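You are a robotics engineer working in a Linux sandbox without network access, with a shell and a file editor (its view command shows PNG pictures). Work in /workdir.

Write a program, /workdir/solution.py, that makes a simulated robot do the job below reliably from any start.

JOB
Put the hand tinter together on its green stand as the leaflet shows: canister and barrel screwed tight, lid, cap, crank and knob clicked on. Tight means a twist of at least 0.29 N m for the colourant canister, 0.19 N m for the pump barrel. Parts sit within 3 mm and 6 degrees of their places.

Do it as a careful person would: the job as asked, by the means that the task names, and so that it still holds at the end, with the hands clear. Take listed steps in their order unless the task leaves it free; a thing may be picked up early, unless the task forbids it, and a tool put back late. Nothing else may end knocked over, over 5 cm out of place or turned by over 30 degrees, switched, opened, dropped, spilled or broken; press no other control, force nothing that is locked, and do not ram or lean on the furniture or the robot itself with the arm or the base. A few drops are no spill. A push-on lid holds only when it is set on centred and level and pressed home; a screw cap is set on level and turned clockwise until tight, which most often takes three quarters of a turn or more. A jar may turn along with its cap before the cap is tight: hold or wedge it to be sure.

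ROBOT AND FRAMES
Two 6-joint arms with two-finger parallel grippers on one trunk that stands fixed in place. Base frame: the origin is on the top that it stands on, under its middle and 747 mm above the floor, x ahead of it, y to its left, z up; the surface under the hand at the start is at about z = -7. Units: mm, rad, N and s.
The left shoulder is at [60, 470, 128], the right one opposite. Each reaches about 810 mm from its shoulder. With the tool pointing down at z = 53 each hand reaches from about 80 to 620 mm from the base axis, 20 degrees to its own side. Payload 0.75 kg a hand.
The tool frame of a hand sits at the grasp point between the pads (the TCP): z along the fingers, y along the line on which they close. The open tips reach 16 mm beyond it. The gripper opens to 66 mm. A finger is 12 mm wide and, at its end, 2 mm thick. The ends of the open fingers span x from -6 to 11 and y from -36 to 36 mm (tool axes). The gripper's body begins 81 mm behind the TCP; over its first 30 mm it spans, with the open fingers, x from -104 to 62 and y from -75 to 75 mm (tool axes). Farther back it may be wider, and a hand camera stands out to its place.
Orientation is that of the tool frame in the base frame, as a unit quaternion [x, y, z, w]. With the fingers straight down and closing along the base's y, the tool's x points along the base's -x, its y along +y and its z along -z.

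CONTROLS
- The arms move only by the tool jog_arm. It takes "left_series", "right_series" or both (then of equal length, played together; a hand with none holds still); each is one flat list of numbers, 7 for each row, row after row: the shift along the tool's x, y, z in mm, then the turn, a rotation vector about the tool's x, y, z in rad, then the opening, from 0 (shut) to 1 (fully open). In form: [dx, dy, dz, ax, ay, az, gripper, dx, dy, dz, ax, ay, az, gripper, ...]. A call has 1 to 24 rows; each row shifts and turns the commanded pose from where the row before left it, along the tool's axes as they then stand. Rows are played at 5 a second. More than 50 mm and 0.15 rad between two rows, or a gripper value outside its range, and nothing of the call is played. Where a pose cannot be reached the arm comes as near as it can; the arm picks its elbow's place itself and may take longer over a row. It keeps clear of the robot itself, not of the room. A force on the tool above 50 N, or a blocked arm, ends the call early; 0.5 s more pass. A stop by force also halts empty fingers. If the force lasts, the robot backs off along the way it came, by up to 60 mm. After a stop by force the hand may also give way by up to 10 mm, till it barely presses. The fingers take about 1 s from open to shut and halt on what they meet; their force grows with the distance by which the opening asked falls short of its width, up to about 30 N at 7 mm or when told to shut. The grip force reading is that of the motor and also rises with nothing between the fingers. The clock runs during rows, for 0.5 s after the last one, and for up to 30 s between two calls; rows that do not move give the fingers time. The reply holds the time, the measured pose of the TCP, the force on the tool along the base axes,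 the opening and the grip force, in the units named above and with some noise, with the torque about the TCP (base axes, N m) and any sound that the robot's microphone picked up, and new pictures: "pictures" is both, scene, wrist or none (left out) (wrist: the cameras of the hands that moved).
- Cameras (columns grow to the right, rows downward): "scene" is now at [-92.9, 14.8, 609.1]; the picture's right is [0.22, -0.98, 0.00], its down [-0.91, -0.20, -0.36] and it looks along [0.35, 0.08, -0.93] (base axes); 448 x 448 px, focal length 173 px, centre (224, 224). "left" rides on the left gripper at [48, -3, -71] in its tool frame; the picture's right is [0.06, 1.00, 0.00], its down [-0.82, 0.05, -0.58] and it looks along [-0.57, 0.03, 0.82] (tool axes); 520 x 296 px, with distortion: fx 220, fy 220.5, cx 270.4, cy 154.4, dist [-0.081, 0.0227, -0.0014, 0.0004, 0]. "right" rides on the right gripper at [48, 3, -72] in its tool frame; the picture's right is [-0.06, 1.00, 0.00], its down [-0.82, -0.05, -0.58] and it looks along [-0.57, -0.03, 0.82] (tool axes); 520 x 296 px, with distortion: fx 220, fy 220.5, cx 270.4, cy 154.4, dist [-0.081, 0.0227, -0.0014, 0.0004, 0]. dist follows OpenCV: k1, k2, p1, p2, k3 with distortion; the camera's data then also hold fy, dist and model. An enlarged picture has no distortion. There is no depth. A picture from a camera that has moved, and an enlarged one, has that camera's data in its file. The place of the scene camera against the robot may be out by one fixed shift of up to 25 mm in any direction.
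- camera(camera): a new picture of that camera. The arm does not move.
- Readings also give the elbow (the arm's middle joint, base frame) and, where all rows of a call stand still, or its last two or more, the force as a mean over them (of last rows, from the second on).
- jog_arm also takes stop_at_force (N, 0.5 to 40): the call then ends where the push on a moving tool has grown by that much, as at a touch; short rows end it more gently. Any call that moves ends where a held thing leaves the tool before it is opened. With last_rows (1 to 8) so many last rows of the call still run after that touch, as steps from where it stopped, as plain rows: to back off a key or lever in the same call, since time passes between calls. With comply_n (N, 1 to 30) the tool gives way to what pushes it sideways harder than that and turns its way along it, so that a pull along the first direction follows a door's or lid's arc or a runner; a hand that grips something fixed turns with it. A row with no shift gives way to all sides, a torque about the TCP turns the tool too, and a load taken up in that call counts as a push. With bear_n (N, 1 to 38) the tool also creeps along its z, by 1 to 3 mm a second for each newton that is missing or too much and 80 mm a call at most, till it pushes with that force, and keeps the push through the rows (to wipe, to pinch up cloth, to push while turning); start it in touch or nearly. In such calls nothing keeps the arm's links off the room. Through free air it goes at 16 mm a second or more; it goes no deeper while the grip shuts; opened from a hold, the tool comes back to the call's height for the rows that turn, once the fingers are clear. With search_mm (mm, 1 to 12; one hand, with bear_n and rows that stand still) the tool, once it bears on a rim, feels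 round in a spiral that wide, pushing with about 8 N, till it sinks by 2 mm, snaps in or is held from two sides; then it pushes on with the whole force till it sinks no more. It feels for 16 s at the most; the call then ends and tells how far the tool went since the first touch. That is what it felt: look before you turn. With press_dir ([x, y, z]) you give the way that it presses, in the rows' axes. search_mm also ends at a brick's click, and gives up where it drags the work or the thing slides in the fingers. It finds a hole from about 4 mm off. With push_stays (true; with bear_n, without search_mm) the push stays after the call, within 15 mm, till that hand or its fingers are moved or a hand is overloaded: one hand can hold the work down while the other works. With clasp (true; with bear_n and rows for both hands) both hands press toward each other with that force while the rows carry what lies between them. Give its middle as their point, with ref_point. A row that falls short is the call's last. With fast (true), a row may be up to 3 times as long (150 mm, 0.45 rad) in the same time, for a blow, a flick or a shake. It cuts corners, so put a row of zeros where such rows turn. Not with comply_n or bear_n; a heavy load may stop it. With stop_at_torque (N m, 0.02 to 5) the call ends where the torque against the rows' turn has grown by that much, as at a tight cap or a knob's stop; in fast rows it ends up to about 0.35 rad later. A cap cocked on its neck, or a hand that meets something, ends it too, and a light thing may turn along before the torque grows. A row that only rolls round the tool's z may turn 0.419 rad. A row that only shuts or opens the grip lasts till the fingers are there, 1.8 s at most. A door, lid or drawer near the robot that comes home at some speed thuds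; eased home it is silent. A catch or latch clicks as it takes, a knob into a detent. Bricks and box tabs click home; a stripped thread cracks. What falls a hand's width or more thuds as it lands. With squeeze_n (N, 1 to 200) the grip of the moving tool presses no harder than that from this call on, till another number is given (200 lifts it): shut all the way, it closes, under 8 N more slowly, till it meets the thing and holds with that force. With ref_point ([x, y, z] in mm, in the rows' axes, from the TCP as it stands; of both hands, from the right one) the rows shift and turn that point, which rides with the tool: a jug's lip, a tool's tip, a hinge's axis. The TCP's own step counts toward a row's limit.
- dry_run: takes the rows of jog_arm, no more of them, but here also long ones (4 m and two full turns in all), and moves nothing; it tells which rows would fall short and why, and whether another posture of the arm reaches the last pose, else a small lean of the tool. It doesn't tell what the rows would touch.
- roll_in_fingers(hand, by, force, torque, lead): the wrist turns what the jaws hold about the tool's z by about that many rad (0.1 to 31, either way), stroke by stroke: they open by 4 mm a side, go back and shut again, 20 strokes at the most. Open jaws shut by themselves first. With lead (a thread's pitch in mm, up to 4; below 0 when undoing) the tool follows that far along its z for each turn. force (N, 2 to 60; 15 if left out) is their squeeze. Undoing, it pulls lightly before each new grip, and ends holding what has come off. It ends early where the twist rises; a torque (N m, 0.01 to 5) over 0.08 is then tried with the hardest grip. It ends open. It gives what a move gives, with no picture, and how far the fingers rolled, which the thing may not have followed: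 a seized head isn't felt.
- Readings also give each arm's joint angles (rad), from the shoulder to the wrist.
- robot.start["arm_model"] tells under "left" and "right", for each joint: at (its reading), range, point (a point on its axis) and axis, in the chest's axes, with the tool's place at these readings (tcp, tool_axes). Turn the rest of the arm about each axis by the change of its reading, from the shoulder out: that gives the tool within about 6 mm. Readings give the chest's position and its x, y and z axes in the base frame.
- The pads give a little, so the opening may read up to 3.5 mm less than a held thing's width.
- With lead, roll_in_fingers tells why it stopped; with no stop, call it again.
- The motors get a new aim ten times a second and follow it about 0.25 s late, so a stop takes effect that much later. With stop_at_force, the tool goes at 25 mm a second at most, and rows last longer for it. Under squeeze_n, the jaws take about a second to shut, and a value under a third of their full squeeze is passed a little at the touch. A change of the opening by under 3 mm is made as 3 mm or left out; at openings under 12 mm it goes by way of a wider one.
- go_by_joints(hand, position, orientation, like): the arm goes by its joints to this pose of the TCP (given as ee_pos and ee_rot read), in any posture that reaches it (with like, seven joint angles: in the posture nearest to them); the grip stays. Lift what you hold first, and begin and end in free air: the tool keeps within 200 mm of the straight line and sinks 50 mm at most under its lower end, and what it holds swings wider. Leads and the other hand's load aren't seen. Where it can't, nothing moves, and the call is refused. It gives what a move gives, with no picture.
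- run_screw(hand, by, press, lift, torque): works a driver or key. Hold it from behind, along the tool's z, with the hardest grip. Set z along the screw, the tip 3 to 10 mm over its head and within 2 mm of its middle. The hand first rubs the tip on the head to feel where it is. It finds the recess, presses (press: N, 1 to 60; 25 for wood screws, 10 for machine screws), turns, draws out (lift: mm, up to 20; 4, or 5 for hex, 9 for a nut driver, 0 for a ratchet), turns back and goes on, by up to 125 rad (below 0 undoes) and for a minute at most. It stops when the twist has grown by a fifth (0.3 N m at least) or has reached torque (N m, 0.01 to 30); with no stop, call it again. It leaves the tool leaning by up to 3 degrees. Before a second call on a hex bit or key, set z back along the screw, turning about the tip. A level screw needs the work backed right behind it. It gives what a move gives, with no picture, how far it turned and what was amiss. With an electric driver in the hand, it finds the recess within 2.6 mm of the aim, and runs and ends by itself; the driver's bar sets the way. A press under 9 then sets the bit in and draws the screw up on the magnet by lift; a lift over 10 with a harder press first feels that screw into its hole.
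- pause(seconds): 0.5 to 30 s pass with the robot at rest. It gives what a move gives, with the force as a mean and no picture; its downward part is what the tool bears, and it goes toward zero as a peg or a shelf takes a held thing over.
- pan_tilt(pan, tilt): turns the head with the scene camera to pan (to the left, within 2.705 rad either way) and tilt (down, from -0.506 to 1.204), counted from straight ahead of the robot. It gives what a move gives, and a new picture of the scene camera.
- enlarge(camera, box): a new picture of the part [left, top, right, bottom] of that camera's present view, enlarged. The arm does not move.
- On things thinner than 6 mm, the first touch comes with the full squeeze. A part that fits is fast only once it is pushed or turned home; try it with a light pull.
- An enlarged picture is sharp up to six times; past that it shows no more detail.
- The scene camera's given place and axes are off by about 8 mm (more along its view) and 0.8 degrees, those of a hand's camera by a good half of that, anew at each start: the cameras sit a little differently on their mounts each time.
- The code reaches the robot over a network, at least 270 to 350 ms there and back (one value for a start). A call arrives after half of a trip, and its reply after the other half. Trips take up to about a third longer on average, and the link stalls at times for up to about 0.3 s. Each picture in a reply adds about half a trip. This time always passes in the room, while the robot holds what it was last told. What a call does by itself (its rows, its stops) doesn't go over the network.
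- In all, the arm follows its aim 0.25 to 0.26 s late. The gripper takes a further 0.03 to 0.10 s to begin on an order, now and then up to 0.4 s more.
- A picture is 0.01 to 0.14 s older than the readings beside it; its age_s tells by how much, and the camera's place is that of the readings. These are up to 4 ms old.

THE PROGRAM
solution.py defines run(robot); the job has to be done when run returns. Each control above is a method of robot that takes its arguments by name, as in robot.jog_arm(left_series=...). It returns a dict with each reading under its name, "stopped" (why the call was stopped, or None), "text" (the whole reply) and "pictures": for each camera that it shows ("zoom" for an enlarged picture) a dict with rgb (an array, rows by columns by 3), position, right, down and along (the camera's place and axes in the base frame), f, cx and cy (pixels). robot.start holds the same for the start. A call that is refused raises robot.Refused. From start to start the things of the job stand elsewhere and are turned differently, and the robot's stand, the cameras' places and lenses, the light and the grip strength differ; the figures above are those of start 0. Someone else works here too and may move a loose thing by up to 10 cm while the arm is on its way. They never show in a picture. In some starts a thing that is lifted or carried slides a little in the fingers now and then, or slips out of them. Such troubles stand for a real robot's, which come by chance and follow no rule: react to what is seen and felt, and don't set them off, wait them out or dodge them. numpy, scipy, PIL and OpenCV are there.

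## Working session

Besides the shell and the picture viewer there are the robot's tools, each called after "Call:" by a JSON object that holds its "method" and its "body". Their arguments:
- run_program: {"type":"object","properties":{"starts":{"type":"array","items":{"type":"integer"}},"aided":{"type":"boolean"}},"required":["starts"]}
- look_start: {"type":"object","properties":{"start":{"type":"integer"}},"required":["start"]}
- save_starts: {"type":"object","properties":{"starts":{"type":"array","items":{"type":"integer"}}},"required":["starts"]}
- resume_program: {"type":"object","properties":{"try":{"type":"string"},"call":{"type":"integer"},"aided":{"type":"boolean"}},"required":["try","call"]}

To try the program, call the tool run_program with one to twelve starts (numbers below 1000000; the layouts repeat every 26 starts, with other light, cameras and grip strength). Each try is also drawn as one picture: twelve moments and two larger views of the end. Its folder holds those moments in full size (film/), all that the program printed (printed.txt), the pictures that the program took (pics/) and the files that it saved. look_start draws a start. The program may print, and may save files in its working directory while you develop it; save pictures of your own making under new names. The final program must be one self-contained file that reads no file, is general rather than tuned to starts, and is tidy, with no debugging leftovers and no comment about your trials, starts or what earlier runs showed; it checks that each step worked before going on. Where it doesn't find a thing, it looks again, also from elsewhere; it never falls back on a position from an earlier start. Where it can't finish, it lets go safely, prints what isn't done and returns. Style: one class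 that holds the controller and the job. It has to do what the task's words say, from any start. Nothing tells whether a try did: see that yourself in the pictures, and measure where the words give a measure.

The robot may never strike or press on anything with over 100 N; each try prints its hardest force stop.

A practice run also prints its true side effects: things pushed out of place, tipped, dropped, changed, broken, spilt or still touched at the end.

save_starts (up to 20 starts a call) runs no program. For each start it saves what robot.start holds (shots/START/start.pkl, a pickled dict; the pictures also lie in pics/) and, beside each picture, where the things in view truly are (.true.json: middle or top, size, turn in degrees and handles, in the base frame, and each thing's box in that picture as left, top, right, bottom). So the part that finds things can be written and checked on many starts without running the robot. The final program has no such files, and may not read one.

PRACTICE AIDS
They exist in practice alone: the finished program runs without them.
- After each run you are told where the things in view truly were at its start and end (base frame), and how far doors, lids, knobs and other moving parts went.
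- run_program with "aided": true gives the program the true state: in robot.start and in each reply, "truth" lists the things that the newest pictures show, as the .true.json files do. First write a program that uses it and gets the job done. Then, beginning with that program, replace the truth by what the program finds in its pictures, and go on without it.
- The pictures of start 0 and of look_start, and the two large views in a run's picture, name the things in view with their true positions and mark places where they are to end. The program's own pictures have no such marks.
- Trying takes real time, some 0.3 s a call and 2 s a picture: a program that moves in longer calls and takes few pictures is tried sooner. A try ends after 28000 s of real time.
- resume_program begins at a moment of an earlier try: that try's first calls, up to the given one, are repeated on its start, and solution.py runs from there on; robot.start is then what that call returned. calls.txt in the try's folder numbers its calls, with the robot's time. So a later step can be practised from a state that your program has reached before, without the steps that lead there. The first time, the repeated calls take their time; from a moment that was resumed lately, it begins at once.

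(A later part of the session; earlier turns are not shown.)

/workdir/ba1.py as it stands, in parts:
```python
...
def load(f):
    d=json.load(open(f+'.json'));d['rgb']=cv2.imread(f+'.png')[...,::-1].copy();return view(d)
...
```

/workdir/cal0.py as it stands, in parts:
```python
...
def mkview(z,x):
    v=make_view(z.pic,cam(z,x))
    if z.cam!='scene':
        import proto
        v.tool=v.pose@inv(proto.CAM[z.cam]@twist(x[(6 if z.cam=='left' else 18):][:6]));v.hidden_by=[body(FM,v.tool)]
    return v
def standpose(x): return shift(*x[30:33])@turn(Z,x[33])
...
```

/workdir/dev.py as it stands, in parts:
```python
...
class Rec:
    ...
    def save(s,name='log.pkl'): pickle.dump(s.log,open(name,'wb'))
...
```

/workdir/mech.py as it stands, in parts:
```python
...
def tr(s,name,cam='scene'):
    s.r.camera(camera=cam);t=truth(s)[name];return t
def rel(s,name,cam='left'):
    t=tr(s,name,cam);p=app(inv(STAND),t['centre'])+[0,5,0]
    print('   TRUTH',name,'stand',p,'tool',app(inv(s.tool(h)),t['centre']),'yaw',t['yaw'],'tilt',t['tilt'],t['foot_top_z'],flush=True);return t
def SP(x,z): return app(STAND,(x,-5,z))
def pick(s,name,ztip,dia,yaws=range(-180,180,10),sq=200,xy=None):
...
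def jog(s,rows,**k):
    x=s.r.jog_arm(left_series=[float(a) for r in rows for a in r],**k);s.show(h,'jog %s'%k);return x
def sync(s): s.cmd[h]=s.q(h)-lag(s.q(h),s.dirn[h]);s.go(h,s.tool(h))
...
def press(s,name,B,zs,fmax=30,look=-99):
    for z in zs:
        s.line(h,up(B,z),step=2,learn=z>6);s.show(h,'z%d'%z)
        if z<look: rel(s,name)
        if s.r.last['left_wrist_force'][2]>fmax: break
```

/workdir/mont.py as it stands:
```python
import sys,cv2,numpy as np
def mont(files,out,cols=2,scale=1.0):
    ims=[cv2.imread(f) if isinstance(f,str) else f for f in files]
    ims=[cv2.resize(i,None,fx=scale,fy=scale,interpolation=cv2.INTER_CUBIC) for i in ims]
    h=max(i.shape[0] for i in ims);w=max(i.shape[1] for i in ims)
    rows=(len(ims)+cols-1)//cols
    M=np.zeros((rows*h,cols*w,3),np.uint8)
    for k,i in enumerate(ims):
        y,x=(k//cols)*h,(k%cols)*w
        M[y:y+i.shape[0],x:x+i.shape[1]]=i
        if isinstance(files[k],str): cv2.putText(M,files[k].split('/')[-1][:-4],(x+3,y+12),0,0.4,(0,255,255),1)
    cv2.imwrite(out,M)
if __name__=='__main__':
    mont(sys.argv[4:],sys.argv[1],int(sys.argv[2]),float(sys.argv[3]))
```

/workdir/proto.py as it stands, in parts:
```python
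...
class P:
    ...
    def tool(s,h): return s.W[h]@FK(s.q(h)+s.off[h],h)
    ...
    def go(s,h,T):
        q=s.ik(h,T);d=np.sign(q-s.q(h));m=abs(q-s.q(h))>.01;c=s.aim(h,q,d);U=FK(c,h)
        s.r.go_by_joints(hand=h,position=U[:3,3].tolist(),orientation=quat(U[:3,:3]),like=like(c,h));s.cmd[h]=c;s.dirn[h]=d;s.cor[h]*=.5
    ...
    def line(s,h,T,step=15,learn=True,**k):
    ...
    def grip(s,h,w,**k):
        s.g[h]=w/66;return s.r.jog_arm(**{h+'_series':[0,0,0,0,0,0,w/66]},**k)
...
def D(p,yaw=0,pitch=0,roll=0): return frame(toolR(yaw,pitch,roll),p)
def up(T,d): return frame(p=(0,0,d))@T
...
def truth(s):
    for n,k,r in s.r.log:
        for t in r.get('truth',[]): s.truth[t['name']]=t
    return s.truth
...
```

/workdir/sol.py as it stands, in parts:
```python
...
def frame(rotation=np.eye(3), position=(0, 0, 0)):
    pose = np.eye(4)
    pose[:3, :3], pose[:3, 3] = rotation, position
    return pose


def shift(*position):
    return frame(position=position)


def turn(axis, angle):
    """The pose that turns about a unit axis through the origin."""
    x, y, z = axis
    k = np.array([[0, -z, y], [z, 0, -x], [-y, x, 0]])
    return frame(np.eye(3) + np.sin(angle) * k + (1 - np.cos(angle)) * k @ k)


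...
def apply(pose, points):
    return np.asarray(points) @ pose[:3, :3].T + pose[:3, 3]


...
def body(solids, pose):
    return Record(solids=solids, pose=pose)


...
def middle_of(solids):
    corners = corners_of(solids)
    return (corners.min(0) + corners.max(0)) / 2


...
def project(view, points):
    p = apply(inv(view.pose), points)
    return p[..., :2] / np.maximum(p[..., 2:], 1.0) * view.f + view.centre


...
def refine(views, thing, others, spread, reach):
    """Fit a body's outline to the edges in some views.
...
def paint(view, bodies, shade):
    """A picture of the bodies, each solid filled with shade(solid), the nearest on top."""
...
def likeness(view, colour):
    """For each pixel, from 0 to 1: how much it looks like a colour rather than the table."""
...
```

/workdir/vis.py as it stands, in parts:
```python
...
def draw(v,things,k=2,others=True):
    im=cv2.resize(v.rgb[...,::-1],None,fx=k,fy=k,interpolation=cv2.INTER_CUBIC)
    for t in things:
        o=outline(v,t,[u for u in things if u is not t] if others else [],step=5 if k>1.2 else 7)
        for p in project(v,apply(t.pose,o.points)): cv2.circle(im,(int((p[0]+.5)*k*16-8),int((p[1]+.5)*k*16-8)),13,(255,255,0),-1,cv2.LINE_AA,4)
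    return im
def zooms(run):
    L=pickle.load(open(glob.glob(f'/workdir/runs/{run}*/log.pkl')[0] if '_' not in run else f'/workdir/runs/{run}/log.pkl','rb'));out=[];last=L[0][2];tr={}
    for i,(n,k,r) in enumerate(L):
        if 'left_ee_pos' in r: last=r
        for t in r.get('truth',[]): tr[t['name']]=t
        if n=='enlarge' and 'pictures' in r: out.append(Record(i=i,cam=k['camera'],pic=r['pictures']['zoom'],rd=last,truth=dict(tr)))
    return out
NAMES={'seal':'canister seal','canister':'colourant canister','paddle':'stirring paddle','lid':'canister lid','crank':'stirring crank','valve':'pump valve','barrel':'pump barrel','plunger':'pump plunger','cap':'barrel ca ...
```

Call:
{"method": "resume_program", "body": {"try": "031_start0", "call": 367, "aided": true}}

```text
start 0: the program ran to its end; ended at 771 s after 41 calls; force stops 0; side effects: none; picture: runs/032_start0/film.png
truly, at the start (base frame, mm): canister seal middle [108.0, 219.0, -3.0], turned 175.0 degrees; stirring paddle middle [330.0, 59.0, 53.0], turned -94.0 degrees; pump valve middle [259.0, 96.0, 5.0], turned 145.0 degrees; pump plunger middle [326.0, -6.0, 50.0], turned -94.0 degrees; dose collar middle [431.0, 124.0, 0.0], turned -102.0 degrees; colourant canister middle [74.0, 133.0, 21.0], turned 30.0 degrees; canister lid middle [403.0, 389.0, 1.0], turned -79.0 degrees; stirring crank middle [167.0, 374.0, 1.0], turned -126.0 degrees; pump barrel middle [218.0, -85.0, 10.0], turned -91.0 degrees; barrel cap middle [145.0, 1.0, 1.0], turned 88.0 degrees; plunger knob middle [315.0, 148.0, 6.0], turned 84.0 degrees; leaflet middle [544.0, -561.0, 125.0], turned -94.0 degrees; teal t-shirt middle [323.0, -337.0, 24.0], its own corners (two of the hem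, then the upper outer ends) [[244.0, -337.0, -6.0], [316.0, -333.0, -6.0], [366.0, -439.0, -6.0], [273.0, -257.0, -6.0]], the middle of its top edge [405.0, -365.0, -3.0], 20% lying open; leaflet middle [600.0, 272.0, 125.0], turned -95.0 degrees
truly, at the end (base frame, mm): stirring paddle middle [243.0, 259.0, 144.0], turned -93.0 degrees; pump valve middle [240.0, 214.0, 75.0], turned 175.0 degrees; pump plunger middle [237.0, 175.0, 144.0], turned -94.0 degrees; dose collar middle [431.0, 124.0, 0.0], turned -102.0 degrees; colourant canister middle [243.0, 260.0, 123.0], turned 21.0 degrees; canister lid middle [243.0, 260.0, 178.0], turned -83.0 degrees; stirring crank middle [167.0, 374.0, 1.0], turned -126.0 degrees; pump barrel middle [237.0, 175.0, 110.0], turned -164.0 degrees; barrel cap middle [145.0, 1.0, 1.0], turned 88.0 degrees; plunger knob middle [315.0, 148.0, 6.0], turned 84.0 degrees; leaflet middle [544.0, -561.0, 125.0], turned -94.0 degrees; teal t-shirt middle [323.0, -337.0, 24.0], its own corners (two of the hem, then the upper outer ends) [[244.0, -337.0, -6.0], [316.0, -333.0, -6.0], [366.0, -439.0, -6.0], [273.0, -257.0, -6.0]], the middle of its top edge [405.0, -365.0, -3.0], 20% lying open; leaflet middle [600.0, 272.0, 125.0], turned -95.0 degrees
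pump plunger 14.98837313455727 -60
[ 0.2 -1.1  0.1  0.  -0.1 -0.2]
grip t732 [327.3  -8.9  95.6] F [2.4, -4.0, 4.2] T [0.1, 0.03, 0.04] w 10.9 30.1 []
   TRUTH pump plunger stand [ 43.    0.9 224. ] tool [ 3.8  0.7 47.9] yaw -93.0 tilt 1 [164.0, 270.0]
z2 t743 [238.6 172.7 261.6] F [3.2, -3.7, 1.8] T [0.01, 0.07, 0.04] w 10.9 30.0 []
z-2 t744 [238.6 172.6 256.9] F [-0.2, -1.2, 0.3] T [0.05, -0.02, 0.0] w 10.9 30.0 []
z-6 t746 [238.6 171.8 254.2] F [-0.2, -1.6, 2.8] T [0.08, 0.05, -0.05] w 10.9 29.9 []
z-10 t747 [238.2 172.4 251.9] F [1.0, -2.7, 3.9] T [0.04, 0.04, 0.01] w 10.9 29.9 []
z-20 t749 [238.4 172.2 240.9] F [-0.6, -1.8, 3.8] T [0.05, 0.07, -0.04] w 10.9 29.9 []
z-35 t752 [238.4 172.2 224.2] F [0.3, -2.3, 4.4] T [0.01, 0.03, 0.01] w 10.9 30.1 []
z-50 t754 [238.6 172.  211.9] F [0.1, -0.2, 3.4] T [0.08, 0.08, -0.02] w 10.9 29.5 []
z-58 t756 [238.5 172.  203.2] F [-0.6, -1.6, 3.6] T [0.07, 0.08, 0.03] w 10.9 29.9 []
   TRUTH pump plunger stand [ 45.1   0.1 162. ] tool [ 3.5  0.3 48.2] yaw -94.0 tilt 1 [102.0, 208.0]
z-63 t758 [238.4 172.2 198. ] F [-0.3, -1.4, 3.6] T [0.0, 0.04, 0.02] w 10.9 30.0 []
   TRUTH pump plunger stand [ 45.1   0.1 157. ] tool [ 3.2  0.2 48. ] yaw -94.0 tilt 1 [97.0, 204.0]
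z-68 t760 [238.6 172.3 193.6] F [-0.3, -1.3, 3.6] T [0.04, 0.03, 0.02] w 10.9 30.1 []
   TRUTH pump plunger stand [ 45.1   0.1 153. ] tool [ 3.3  0.  47.6] yaw -93.0 tilt 1 [93.0, 199.0]
z-73 t763 [239.2 170.8 191. ] F [-0.5, -0.5, 11.5] T [0.12, 0.17, -0.05] w 10.9 30.0 []
   TRUTH pump plunger stand [ 46.1   0.1 151. ] tool [ 4.3 -0.4 46.9] yaw -94.0 tilt 0 [91.0, 197.0]
z-78 t765 [239.3 170.8 190.9] F [-1.4, 1.3, 15.0] T [0.15, 0.03, 0.05] w 10.9 29.6 []
   TRUTH pump plunger stand [ 46.    1.1 151. ] tool [ 4.4  0.6 46.8] yaw -93.0 tilt 0 [91.0, 197.0]
   TRUTH pump plunger stand [ 45.1   0.1 151. ] tool [ 9.  -0.5 99.2] yaw -94.0 tilt 0 [91.0, 197.0]
```

```bash
cd /workdir && tail -1 runs/032*/calls.txt; cat > solution.py <<'E'
import sys; sys.path.insert(0,'/workdir')
from mech import *
def run(robot):
    s=P(robot);s.truth={};truth(s);sync(s)
    try:
        for name,zt,dia,seat,zs,via in(('barrel cap',7,34,158,(44,38,25,15,10,6,3,0,-3,-6,-9,-12,-15),(170,70)),('dose collar',3,24,175,(30,26,22,18,12,6,3,0,-3,-6),(350,130)),('plunger knob',13,30,194,(12,9,6,3,0,-3,-6,-9,-12,-15,-18),(310,150))):
            s.go(h,D((*via,265),-70));tr(s,name,'left');tr(s,name)
            T=pick(s,name,zt,dia,yaws=[-90,-70,-50,-110]);s.line(h,up(T,150),step=30);s.line(h,D((*via,250),-70),step=40)
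            if s.r.last['left_width']<3: print('dropped');return
            B=D(SP(45,seat+zt+TIP),-70)@frame(p=(-PX,0,0));s.line(h,up(B,zs[0]+20),step=20);s.line(h,up(B,zs[0]+7),step=5);t=rel(s,name);s.r.enlarge(camera=h,box=[140,40,400,188])
            press(s,name,B,zs,look=7,fmax=12 if 'coll' in name else 22)
            s.line(h,s.tool(h),learn=False);s.grip(h,dia+14);s.line(h,up(s.tool(h),60));rel(s,name);s.r.enlarge(camera=h,box=[140,40,400,188])
    finally: s.r.save()
E
```

```text
408 770.7 s enlarge
```

Call:
{"method": "resume_program", "body": {"try": "032_start0", "call": 408, "aided": true}}

```text
start 0: the program ran to its end; ended at 907 s after 115 calls; force stops 0; side effects: tinter knob on the floor; picture: runs/033_start0/film.png
truly, at the start (base frame, mm): canister seal middle [108.0, 219.0, -3.0], turned 175.0 degrees; stirring paddle middle [330.0, 59.0, 53.0], turned -94.0 degrees; pump valve middle [259.0, 96.0, 5.0], turned 145.0 degrees; pump plunger middle [326.0, -6.0, 50.0], turned -94.0 degrees; dose collar middle [431.0, 124.0, 0.0], turned -102.0 degrees; colourant canister middle [74.0, 133.0, 21.0], turned 30.0 degrees; canister lid middle [403.0, 389.0, 1.0], turned -79.0 degrees; stirring crank middle [167.0, 374.0, 1.0], turned -126.0 degrees; pump barrel middle [218.0, -85.0, 10.0], turned -91.0 degrees; barrel cap middle [145.0, 1.0, 1.0], turned 88.0 degrees; plunger knob middle [315.0, 148.0, 6.0], turned 84.0 degrees; leaflet middle [544.0, -561.0, 125.0], turned -94.0 degrees; teal t-shirt middle [323.0, -337.0, 24.0], its own corners (two of the hem, then the upper outer ends) [[244.0, -337.0, -6.0], [316.0, -333.0, -6.0], [366.0, -439.0, -6.0], [273.0, -257.0, -6.0]], the middle of its top edge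 [405.0, -365.0, -3.0], 20% lying open; leaflet middle [600.0, 272.0, 125.0], turned -95.0 degrees
truly, at the end (base frame, mm): stirring paddle middle [243.0, 259.0, 144.0], turned -93.0 degrees; pump valve middle [366.0, 189.0, 1.0], turned 93.0 degrees; pump plunger middle [237.0, 174.0, 144.0], turned -93.0 degrees; dose collar middle [237.0, 174.0, 176.0], turned -122.0 degrees; colourant canister middle [243.0, 260.0, 123.0], turned 21.0 degrees; canister lid middle [243.0, 260.0, 178.0], turned -83.0 degrees; stirring crank middle [167.0, 374.0, 1.0], turned -126.0 degrees; pump barrel middle [237.0, 175.0, 110.0], turned -164.0 degrees; barrel cap middle [237.0, 175.0, 160.0], turned 93.0 degrees; plunger knob middle [-695.0, -546.0, -734.0], turned 45.0 degrees; leaflet middle [544.0, -561.0, 125.0], turned -94.0 degrees; teal t-shirt middle [323.0, -337.0, 24.0], its own corners (two of the hem, then the upper outer ends) [[244.0, -337.0, -6.0], [316.0, -333.0, -6.0], [366.0, -439.0, -6.0], [273.0, -257.0, -6.0]], the middle of its top edge [405.0, -365.0, -3.0], 20% lying open; leaflet middle [600.0, 272.0, 125.0], turned -95.0 degrees
54 [237.8 171.9 195. ] F [0.1, -1.4, 2.7] T [0.0, 0.0, -0.02] w 22.6 29.8 []
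   TRUTH dose collar stand [ 44.1   0.  187. ] tool [ 4.2  0.7 15. ] yaw -122.0 tilt 0 [173.0, 187.0]
z3 t856 [238.  171.9 192.4] F [0.9, -0.9, 1.6] T [0.01, 0.06, 0.0] w 22.6 29.5 []
   TRUTH dose collar stand [ 44.1   0.  184. ] tool [ 4.1  0.5 15.4] yaw -122.0 tilt 0 [170.0, 184.0]
z0 t858 [238.1 171.8 191.1] F [-0.2, -2.2, 7.7] T [0.09, 0.12, 0.03] w 22.6 29.8 []
   TRUTH dose collar stand [ 44.1   0.  183. ] tool [ 4.3  0.4 15.1] yaw -122.0 tilt 0 [169.0, 183.0]
z-3 t860 [238.1 171.9 190.9] F [-1.0, -0.5, 12.0] T [0.15, 0.13, 0.06] w 22.6 29.6 []
   TRUTH dose collar stand [ 44.1   0.  183. ] tool [ 4.3  0.4 14.9] yaw -122.0 tilt 0 [169.0, 183.0]
z-6 t862 [238.1 171.8 190.8] F [-0.3, 0.0, 15.5] T [0.18, 0.12, -0.03] w 22.6 29.7 []
   TRUTH dose collar stand [ 44.1   0.  183. ] tool [ 4.4  0.4 14.8] yaw -122.0 tilt 0 [169.0, 183.0]
   TRUTH dose collar stand [ 44.1   0.  183. ] tool [ 9.1 -0.8 76.6] yaw -122.0 tilt 0 [169.0, 183.0]
plunger knob -1.6262690279827687 -50
[ 1.4 -2.7  3.9 -0.7 -0.4 -0. ]
grip t880 [312.9 137.8  27.1] F [1.0, -5.5, 5.3] T [0.14, 0.18, 0.09] w 28.6 30.2 []
   TRUTH plunger knob stand [ 40.1  -1.3 224. ] tool [ 7.8  0.6 22. ] yaw 63.0 tilt 1 [203.0, 230.0]
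z12 t890 [238.1 172.3 231.6] F [1.9, -2.5, 6.2] T [0.03, 0.08, -0.05] w 28.6 29.7 []
z9 t892 [238.3 171.9 231.6] F [0.5, 0.7, 11.3] T [0.1, 0.13, -0.07] w 28.6 29.4 []
z6 t894 [237.5 174.7 227.4] F [-1.7, 5.2, 17.7] T [0.14, 0.13, 0.06] w 28.3 29.9 []
   TRUTH plunger knob stand [ 39.2  -2.3 215. ] tool [ 6.9 -0.2 19.4] yaw 59.0 tilt 16 [190.0, 226.0]
z3 t896 [237.1 176.9 223.5] F [-1.8, 7.5, 18.4] T [0.28, 0.18, -0.01] w 28.3 30.6 []
   TRUTH plunger knob stand [ 36.2  -2.5 213. ] tool [ 7.2  0.3 17.5] yaw 53.0 tilt 30 [184.0, 228.0]
z0 t898 [236.5 176.6 216.8] F [-2.0, 4.5, 13.5] T [0.28, 0.08, 0.02] w 28.3 30.0 []
   TRUTH plunger knob stand [ 37.3  -3.4 209. ] tool [ 6.6 -0.2 14.9] yaw 46.0 tilt 46 [178.0, 226.0]
z-3 t900 [236.4 176.6 216.9] F [-2.5, 6.1, 18.7] T [0.3, 0.08, -0.03] w 28.3 30.2 []
   TRUTH plunger knob stand [ 37.3  -3.4 209. ] tool [ 6.7 -0.1 15. ] yaw 46.0 tilt 46 [178.0, 226.0]
z-6 t902 [236.2 176.7 217. ] F [-3.2, 7.0, 24.3] T [0.44, 0.11, 0.05] w 28.3 29.8 []
   TRUTH plunger knob stand [ 37.3  -3.4 209. ] tool [ 6.6 -0.  15. ] yaw 45.0 tilt 47 [178.0, 226.0]
   TRUTH plunger knob stand [ 761.8 -898.  -727. ] tool [ -330.8 -1097.7   998.5] yaw 173.0 tilt 69 [-758.0, -710.0]
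```

```bash
cd /workdir && head -40 runs/033*/printed.txt | cut -c1-150; grep -n "" runs/033*/calls.txt | sed -n '480,510p'; python3 mont.py /tmp/m.png 3 1 $(ls runs/033*/pics/*zoom.png | tail -6)
```

```text
barrel cap 14.852322504021073 -70
[-0.8 -0.1  0.1  0.1  0.   0.3]
grip t784 [145.1  -1.6  15.8] F [0.4, -2.1, 6.0] T [0.1, 0.09, 0.01] w 32.5 30.0 []
   TRUTH barrel cap stand [ 44.   1. 218.] tool [ 3.6  0.5 16.1] yaw 88.0 tilt 1 [202.0, 220.0]
z44 t795 [238.6 172.3 219.3] F [0.9, -0.6, 1.2] T [0.01, 0.02, 0.02] w 32.5 29.7 []
z38 t796 [237.5 171.6 213.1] F [2.8, -3.6, 1.3] T [0.02, 0.08, 0.02] w 32.5 30.2 []
z25 t798 [238.2 172.3 200.7] F [-0.2, -0.9, 1.8] T [0.08, -0.01, -0.01] w 32.5 29.8 []
z15 t800 [237.5 172.9 190.3] F [1.1, -1.0, 1.2] T [0.04, 0.01, -0.06] w 32.5 29.9 []
z10 t802 [238.1 171.9 184.9] F [-0.5, -0.6, 1.3] T [0.04, -0.04, -0.01] w 32.5 30.1 []
z6 t803 [237.9 172.5 181.6] F [0.8, -1.6, 1.8] T [0.02, 0.03, -0.01] w 32.5 30.1 []
   TRUTH barrel cap stand [ 44.1   0.  173. ] tool [ 3.6  0.3 15.6] yaw 88.0 tilt 0 [157.0, 174.0]
z3 t805 [238.2 172.1 178.9] F [0.1, -0.8, 2.5] T [0.03, -0.06, -0.01] w 32.5 29.8 []
   TRUTH barrel cap stand [ 45.1   0.1 170. ] tool [ 3.1 -0.2 15.9] yaw 88.0 tilt 0 [155.0, 172.0]
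z0 t806 [238.4 171.5 177.1] F [-0.1, -0.6, 7.8] T [0.14, 0.05, 0.01] w 32.5 30.6 []
   TRUTH barrel cap stand [ 46.    1.1 168. ] tool [ 2.5  0.5 16.1] yaw 88.0 tilt 0 [153.0, 170.0]
z-3 t808 [238.2 171.6 176.7] F [-1.0, 0.6, 10.8] T [0.18, 0.04, -0.01] w 32.5 30.0 []
   TRUTH barrel cap stand [ 46.    1.1 168. ] tool [ 2.4  0.6 15.7] yaw 88.0 tilt 1 [152.0, 170.0]
z-6 t810 [237.9 171.7 175.8] F [-1.0, 1.0, 14.2] T [0.15, 0.08, -0.03] w 32.5 30.3 ['heard: snap']
   TRUTH barrel cap stand [ 45.1   0.1 167. ] tool [ 3.6  0.3 15.8] yaw 89.0 tilt 0 [152.0, 169.0]
z-9 t813 [237.9 171.7 175.6] F [-1.9, 1.3, 17.2] T [0.17, 0.11, -0.05] w 32.5 29.9 []
   TRUTH barrel cap stand [ 45.1   0.1 167. ] tool [ 3.7  0.2 15.6] yaw 89.0 tilt 0 [152.0, 169.0]
z-12 t815 [238.2 171.3 174.7] F [-3.1, 3.3, 16.9] T [0.11, 0.12, -0.07] w 32.2 29.5 []
   TRUTH barrel cap stand [ 45.1   0.1 167. ] tool [ 4.2  0.1 14.6] yaw 91.0 tilt 0 [152.0, 169.0]
z-15 t818 [238.3 171.2 173.7] F [-2.8, 2.8, 19.0] T [0.18, 0.15, -0.05] w 32.2 29.7 []
   TRUTH barrel cap stand [ 45.1   0.1 167. ] tool [ 4.4  0.  13.6] yaw 93.0 tilt 0 [152.0, 169.0]
   TRUTH barrel cap stand [ 45.1   0.1 167. ] tool [ 4.9 -0.9 73. ] yaw 93.0 tilt 0 [152.0, 169.0]
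dose collar -17.5375852817251 -50
[-0.   0.5  1.  -0.1  0.1 -0. ]
grip t836 [433.4 122.1  13.7] F [1.0, -1.1, 2.1] T [-0.06, 0.05, 0.06] w 22.6 30.1 []
   TRUTH dose collar stand [ 44.1  -1.  219. ] tool [ 4.   0.  15.2] yaw -122.0 tilt 0 [205.0, 219.0]
z30 t847 [238.1 172.5 218.3] F [0.5, -1.3, 1.1] T [0.06, -0.02, -0.01] w 22.6 30.5 []
z26 t849 [239.  172.1 214.5] F [-0.6, -1.1, 1.7] T [0.01, 0.0, 0.0] w 22.6 29.6 []
z22 t850 [237.  171.9 210.7] F [1.2, -3.0, 1.3] T [0.05, 0.01, 0.04] w 22.6 30.1 []
z18 t852 [238.2 171.7 206.4] F [-0.4, -1.4, 2.5] T [0.08, -0.03, 0.02] w 22.6 29.9 []
z12 t853 [237.9 172.  199.8] F [0.5, -2.2, 1.9] T [0.02, -0.03, -0.05] w 22.6 29.8 []
z6 t854 [237.8 171.9 195. ] F [0.1, -1.4, 2.7] T [0.0, 0.0, -0.02] w 22.6 29.8 []
   TRUTH dose collar stand [ 44.1   0.  187. ] tool [ 4.2  0.7 15. ] yaw -122.0 tilt 0 [173.0, 187.0]
z3 t856 [238.  171.9 192.4] F [0.9, -0.9, 1.6] T [0.01, 0.06, 0.0] w 22.6 29.5 []
   TRUTH dose collar stand [ 44.1   0.  184. ] tool [ 4.1  0.5 15.4] yaw -122.0 tilt 0 [170.0, 184.0]
z0 t858 [238.1 171.8 191.1] F [-0.2, -2.2, 7.7] T [0.09, 0.12, 0.03] w 22.6 29.8 []
480:480 857.9 s camera
481:481 859.5 s jog_arm
482:482 859.8 s camera
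483:483 861.8 s jog_arm
484:484 862.1 s camera
485:485 863.2 s jog_arm
486:486 865.3 s jog_arm
487:487 867.1 s jog_arm
488:488 867.4 s camera
489:489 867.8 s enlarge
490:490 869.4 s go_by_joints
491:491 869.6 s camera
492:492 870.1 s camera
493:493 871.5 s jog_arm
494:494 872.8 s go_by_joints
495:495 874.6 s jog_arm
496:496 876.0 s jog_arm
497:497 877.2 s jog_arm
498:498 878.4 s jog_arm
499:499 879.8 s jog_arm
500:500 881.4 s jog_arm
501:501 883.2 s jog_arm
502:502 884.7 s jog_arm
503:503 886.5 s jog_arm
504:504 887.7 s jog_arm
505:505 888.0 s camera
506:506 888.4 s enlarge
507:507 890.5 s jog_arm
508:508 891.9 s jog_arm
509:509 893.7 s jog_arm
510:510 894.0 s camera
```

View /tmp/m.png

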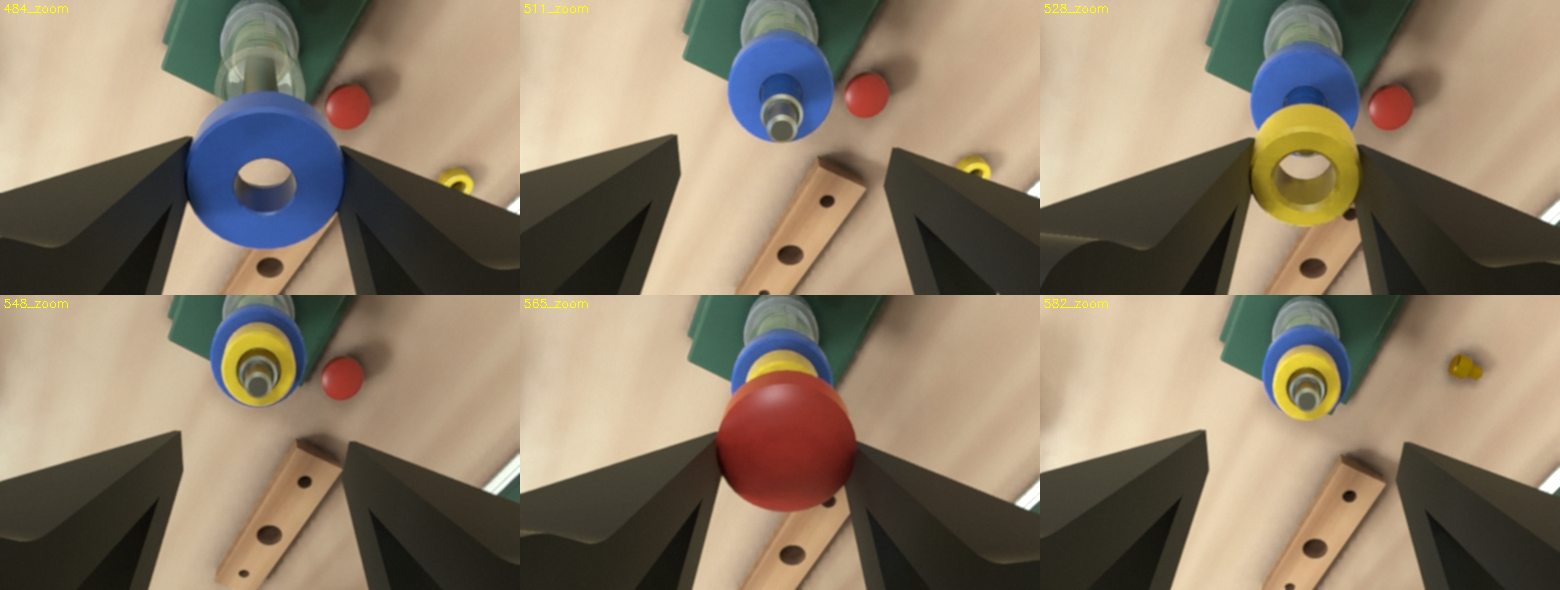

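```bash
cd /workdir
cat > solution.py <<'E'
import sys; sys.path.insert(0,'/workdir')
from mech import *
def run(robot):
    s=P(robot);s.truth={};truth(s);s.g[h]=0;name='plunger knob'
    try:
        s.line(h,up(s.tool(h),15));sync(s);t=rel(s,name);d=SP(45,204+13)-t['centre']+[2.2,1,0];B=frame(p=d)@s.tool(h)
        s.line(h,up(B,10),step=3);s.line(h,up(B,5),step=2);s.line(h,up(B,2),step=2);rel(s,name)
        x=jog(s,[[0,0,0,0,0,0,0]]*2,bear_n=6,search_mm=4);print(x['stopped']);rel(s,name)
        s.r.enlarge(camera=h,box=[140,40,400,188])
        s.g[h]=44/66;s.r.jog_arm(left_series=[0,0,0,0,0,0,44/66]);sync(s);s.line(h,up(s.tool(h),45));rel(s,name)
        s.grip(h,4);B=D(SP(45,220+TIP),-70)@frame(p=(-3.5,0,0));s.line(h,up(B,12),step=4);s.line(h,up(B,6),step=2)
        for f in(10,20,30):
            x=jog(s,[[0,0,0,0,0,0,4/66]]*5,bear_n=f);rel(s,name)
    finally: s.r.save()
E
```

```text
(no output)
```

Call:
{"method": "resume_program", "body": {"try": "033_start0", "call": 506, "aided": true}}

```text
start 0: the program ran to its end; ended at 920 s after 23 calls; force stops 0; side effects: tinter knob is still touched; picture: runs/034_start0/film.png
truly, at the start (base frame, mm): canister seal middle [108.0, 219.0, -3.0], turned 175.0 degrees; stirring paddle middle [330.0, 59.0, 53.0], turned -94.0 degrees; pump valve middle [259.0, 96.0, 5.0], turned 145.0 degrees; pump plunger middle [326.0, -6.0, 50.0], turned -94.0 degrees; dose collar middle [431.0, 124.0, 0.0], turned -102.0 degrees; colourant canister middle [74.0, 133.0, 21.0], turned 30.0 degrees; canister lid middle [403.0, 389.0, 1.0], turned -79.0 degrees; stirring crank middle [167.0, 374.0, 1.0], turned -126.0 degrees; pump barrel middle [218.0, -85.0, 10.0], turned -91.0 degrees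; barrel cap middle [145.0, 1.0, 1.0], turned 88.0 degrees; plunger knob middle [315.0, 148.0, 6.0], turned 84.0 degrees; leaflet middle [544.0, -561.0, 125.0], turned -94.0 degrees; teal t-shirt middle [323.0, -337.0, 24.0], its own corners (two of the hem, then the upper outer ends) [[244.0, -337.0, -6.0], [316.0, -333.0, -6.0], [366.0, -439.0, -6.0], [273.0, -257.0, -6.0]], the middle of its top edge [405.0, -365.0, -3.0], 20% lying open; leaflet middle [600.0, 272.0, 125.0], turned -95.0 degrees
truly, at the end (base frame, mm): stirring paddle middle [243.0, 259.0, 144.0], turned -93.0 degrees; pump valve middle [240.0, 214.0, 75.0], turned 175.0 degrees; pump plunger middle [238.0, 174.0, 144.0], turned -94.0 degrees; dose collar middle [237.0, 174.0, 176.0], turned -115.0 degrees; colourant canister middle [243.0, 260.0, 123.0], turned 21.0 degrees; canister lid middle [243.0, 260.0, 178.0], turned -83.0 degrees; stirring crank middle [167.0, 374.0, 1.0], turned -126.0 degrees; pump barrel middle [237.0, 175.0, 110.0], turned -164.0 degrees; barrel cap middle [237.0, 175.0, 160.0], turned 94.0 degrees; plunger knob middle [238.0, 174.0, 200.0], turned 62.0 degrees; leaflet middle [544.0, -561.0, 125.0], turned -94.0 degrees; teal t-shirt middle [323.0, -337.0, 24.0], its own corners (two of the hem, then the upper outer ends) [[244.0, -337.0, -6.0], [316.0, -333.0, -6.0], [366.0, -439.0, -6.0], [273.0, -257.0, -6.0]], the middle of its top edge [405.0, -365.0, -3.0], 20% lying open; leaflet middle [600.0, 272.0, 125.0], turned -95.0 degrees
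   TRUTH plunger knob stand [ 39.2  -2.3 234. ] tool [ 7.5  0.4 21.9] yaw 63.0 tilt 2 [213.0, 240.0]
   TRUTH plunger knob stand [ 43.9   2.  218. ] tool [ 7.6 -0.2 22.8] yaw 63.0 tilt 1 [198.0, 225.0]
jog {'bear_n': 6, 'search_mm': 4} t903 [239.1 169.8 223.1] F [-0.1, 0.8, 3.2] T [0.02, 0.04, -0.01] w 28.3 30.1 ['the left tool went since the first touch: [-2.5, 1.3, -9.0]', 'stopped in row 2 (left hand): it sank and bears again, or is held from two sides; the commanded pose is now the measured one']
stopped in row 2 (left hand): it sank and bears again, or is held from two sides; the commanded pose is now the measured one
   TRUTH plunger knob stand [ 44.1   0.  208. ] tool [ 7.2  0.1 21.9] yaw 62.0 tilt 1 [188.0, 214.0]
   TRUTH plunger knob stand [ 44.1   0.  208. ] tool [ 9.6 -0.5 67.6] yaw 62.0 tilt 0 [188.0, 214.0]
jog {'bear_n': 10} t915 [237.9 172.  232.3] F [0.5, -2.2, 11.4] T [0.13, 0.05, -0.01] w 4.7 0.1 []
   TRUTH plunger knob stand [ 45.1   0.1 208. ] tool [ 4.2 -0.  31.2] yaw 62.0 tilt 1 [188.0, 214.0]
jog {'bear_n': 20} t917 [238.2 171.7 231.4] F [-1.0, 1.2, 23.4] T [0.31, 0.12, -0.04] w 4.7 0.1 []
   TRUTH plunger knob stand [ 46.    1.1 207. ] tool [ 3.8  0.3 31.3] yaw 62.0 tilt 3 [186.0, 214.0]
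jog {'bear_n': 30} t919 [238.5 170.8 231.4] F [-2.8, 2.6, 34.2] T [0.49, 0.25, -0.03] w 4.7 0.3 ['heard: snap']
   TRUTH plunger knob stand [ 46.    1.1 207. ] tool [ 5.4  0.3 31.1] yaw 62.0 tilt 1 [186.0, 213.0]
```

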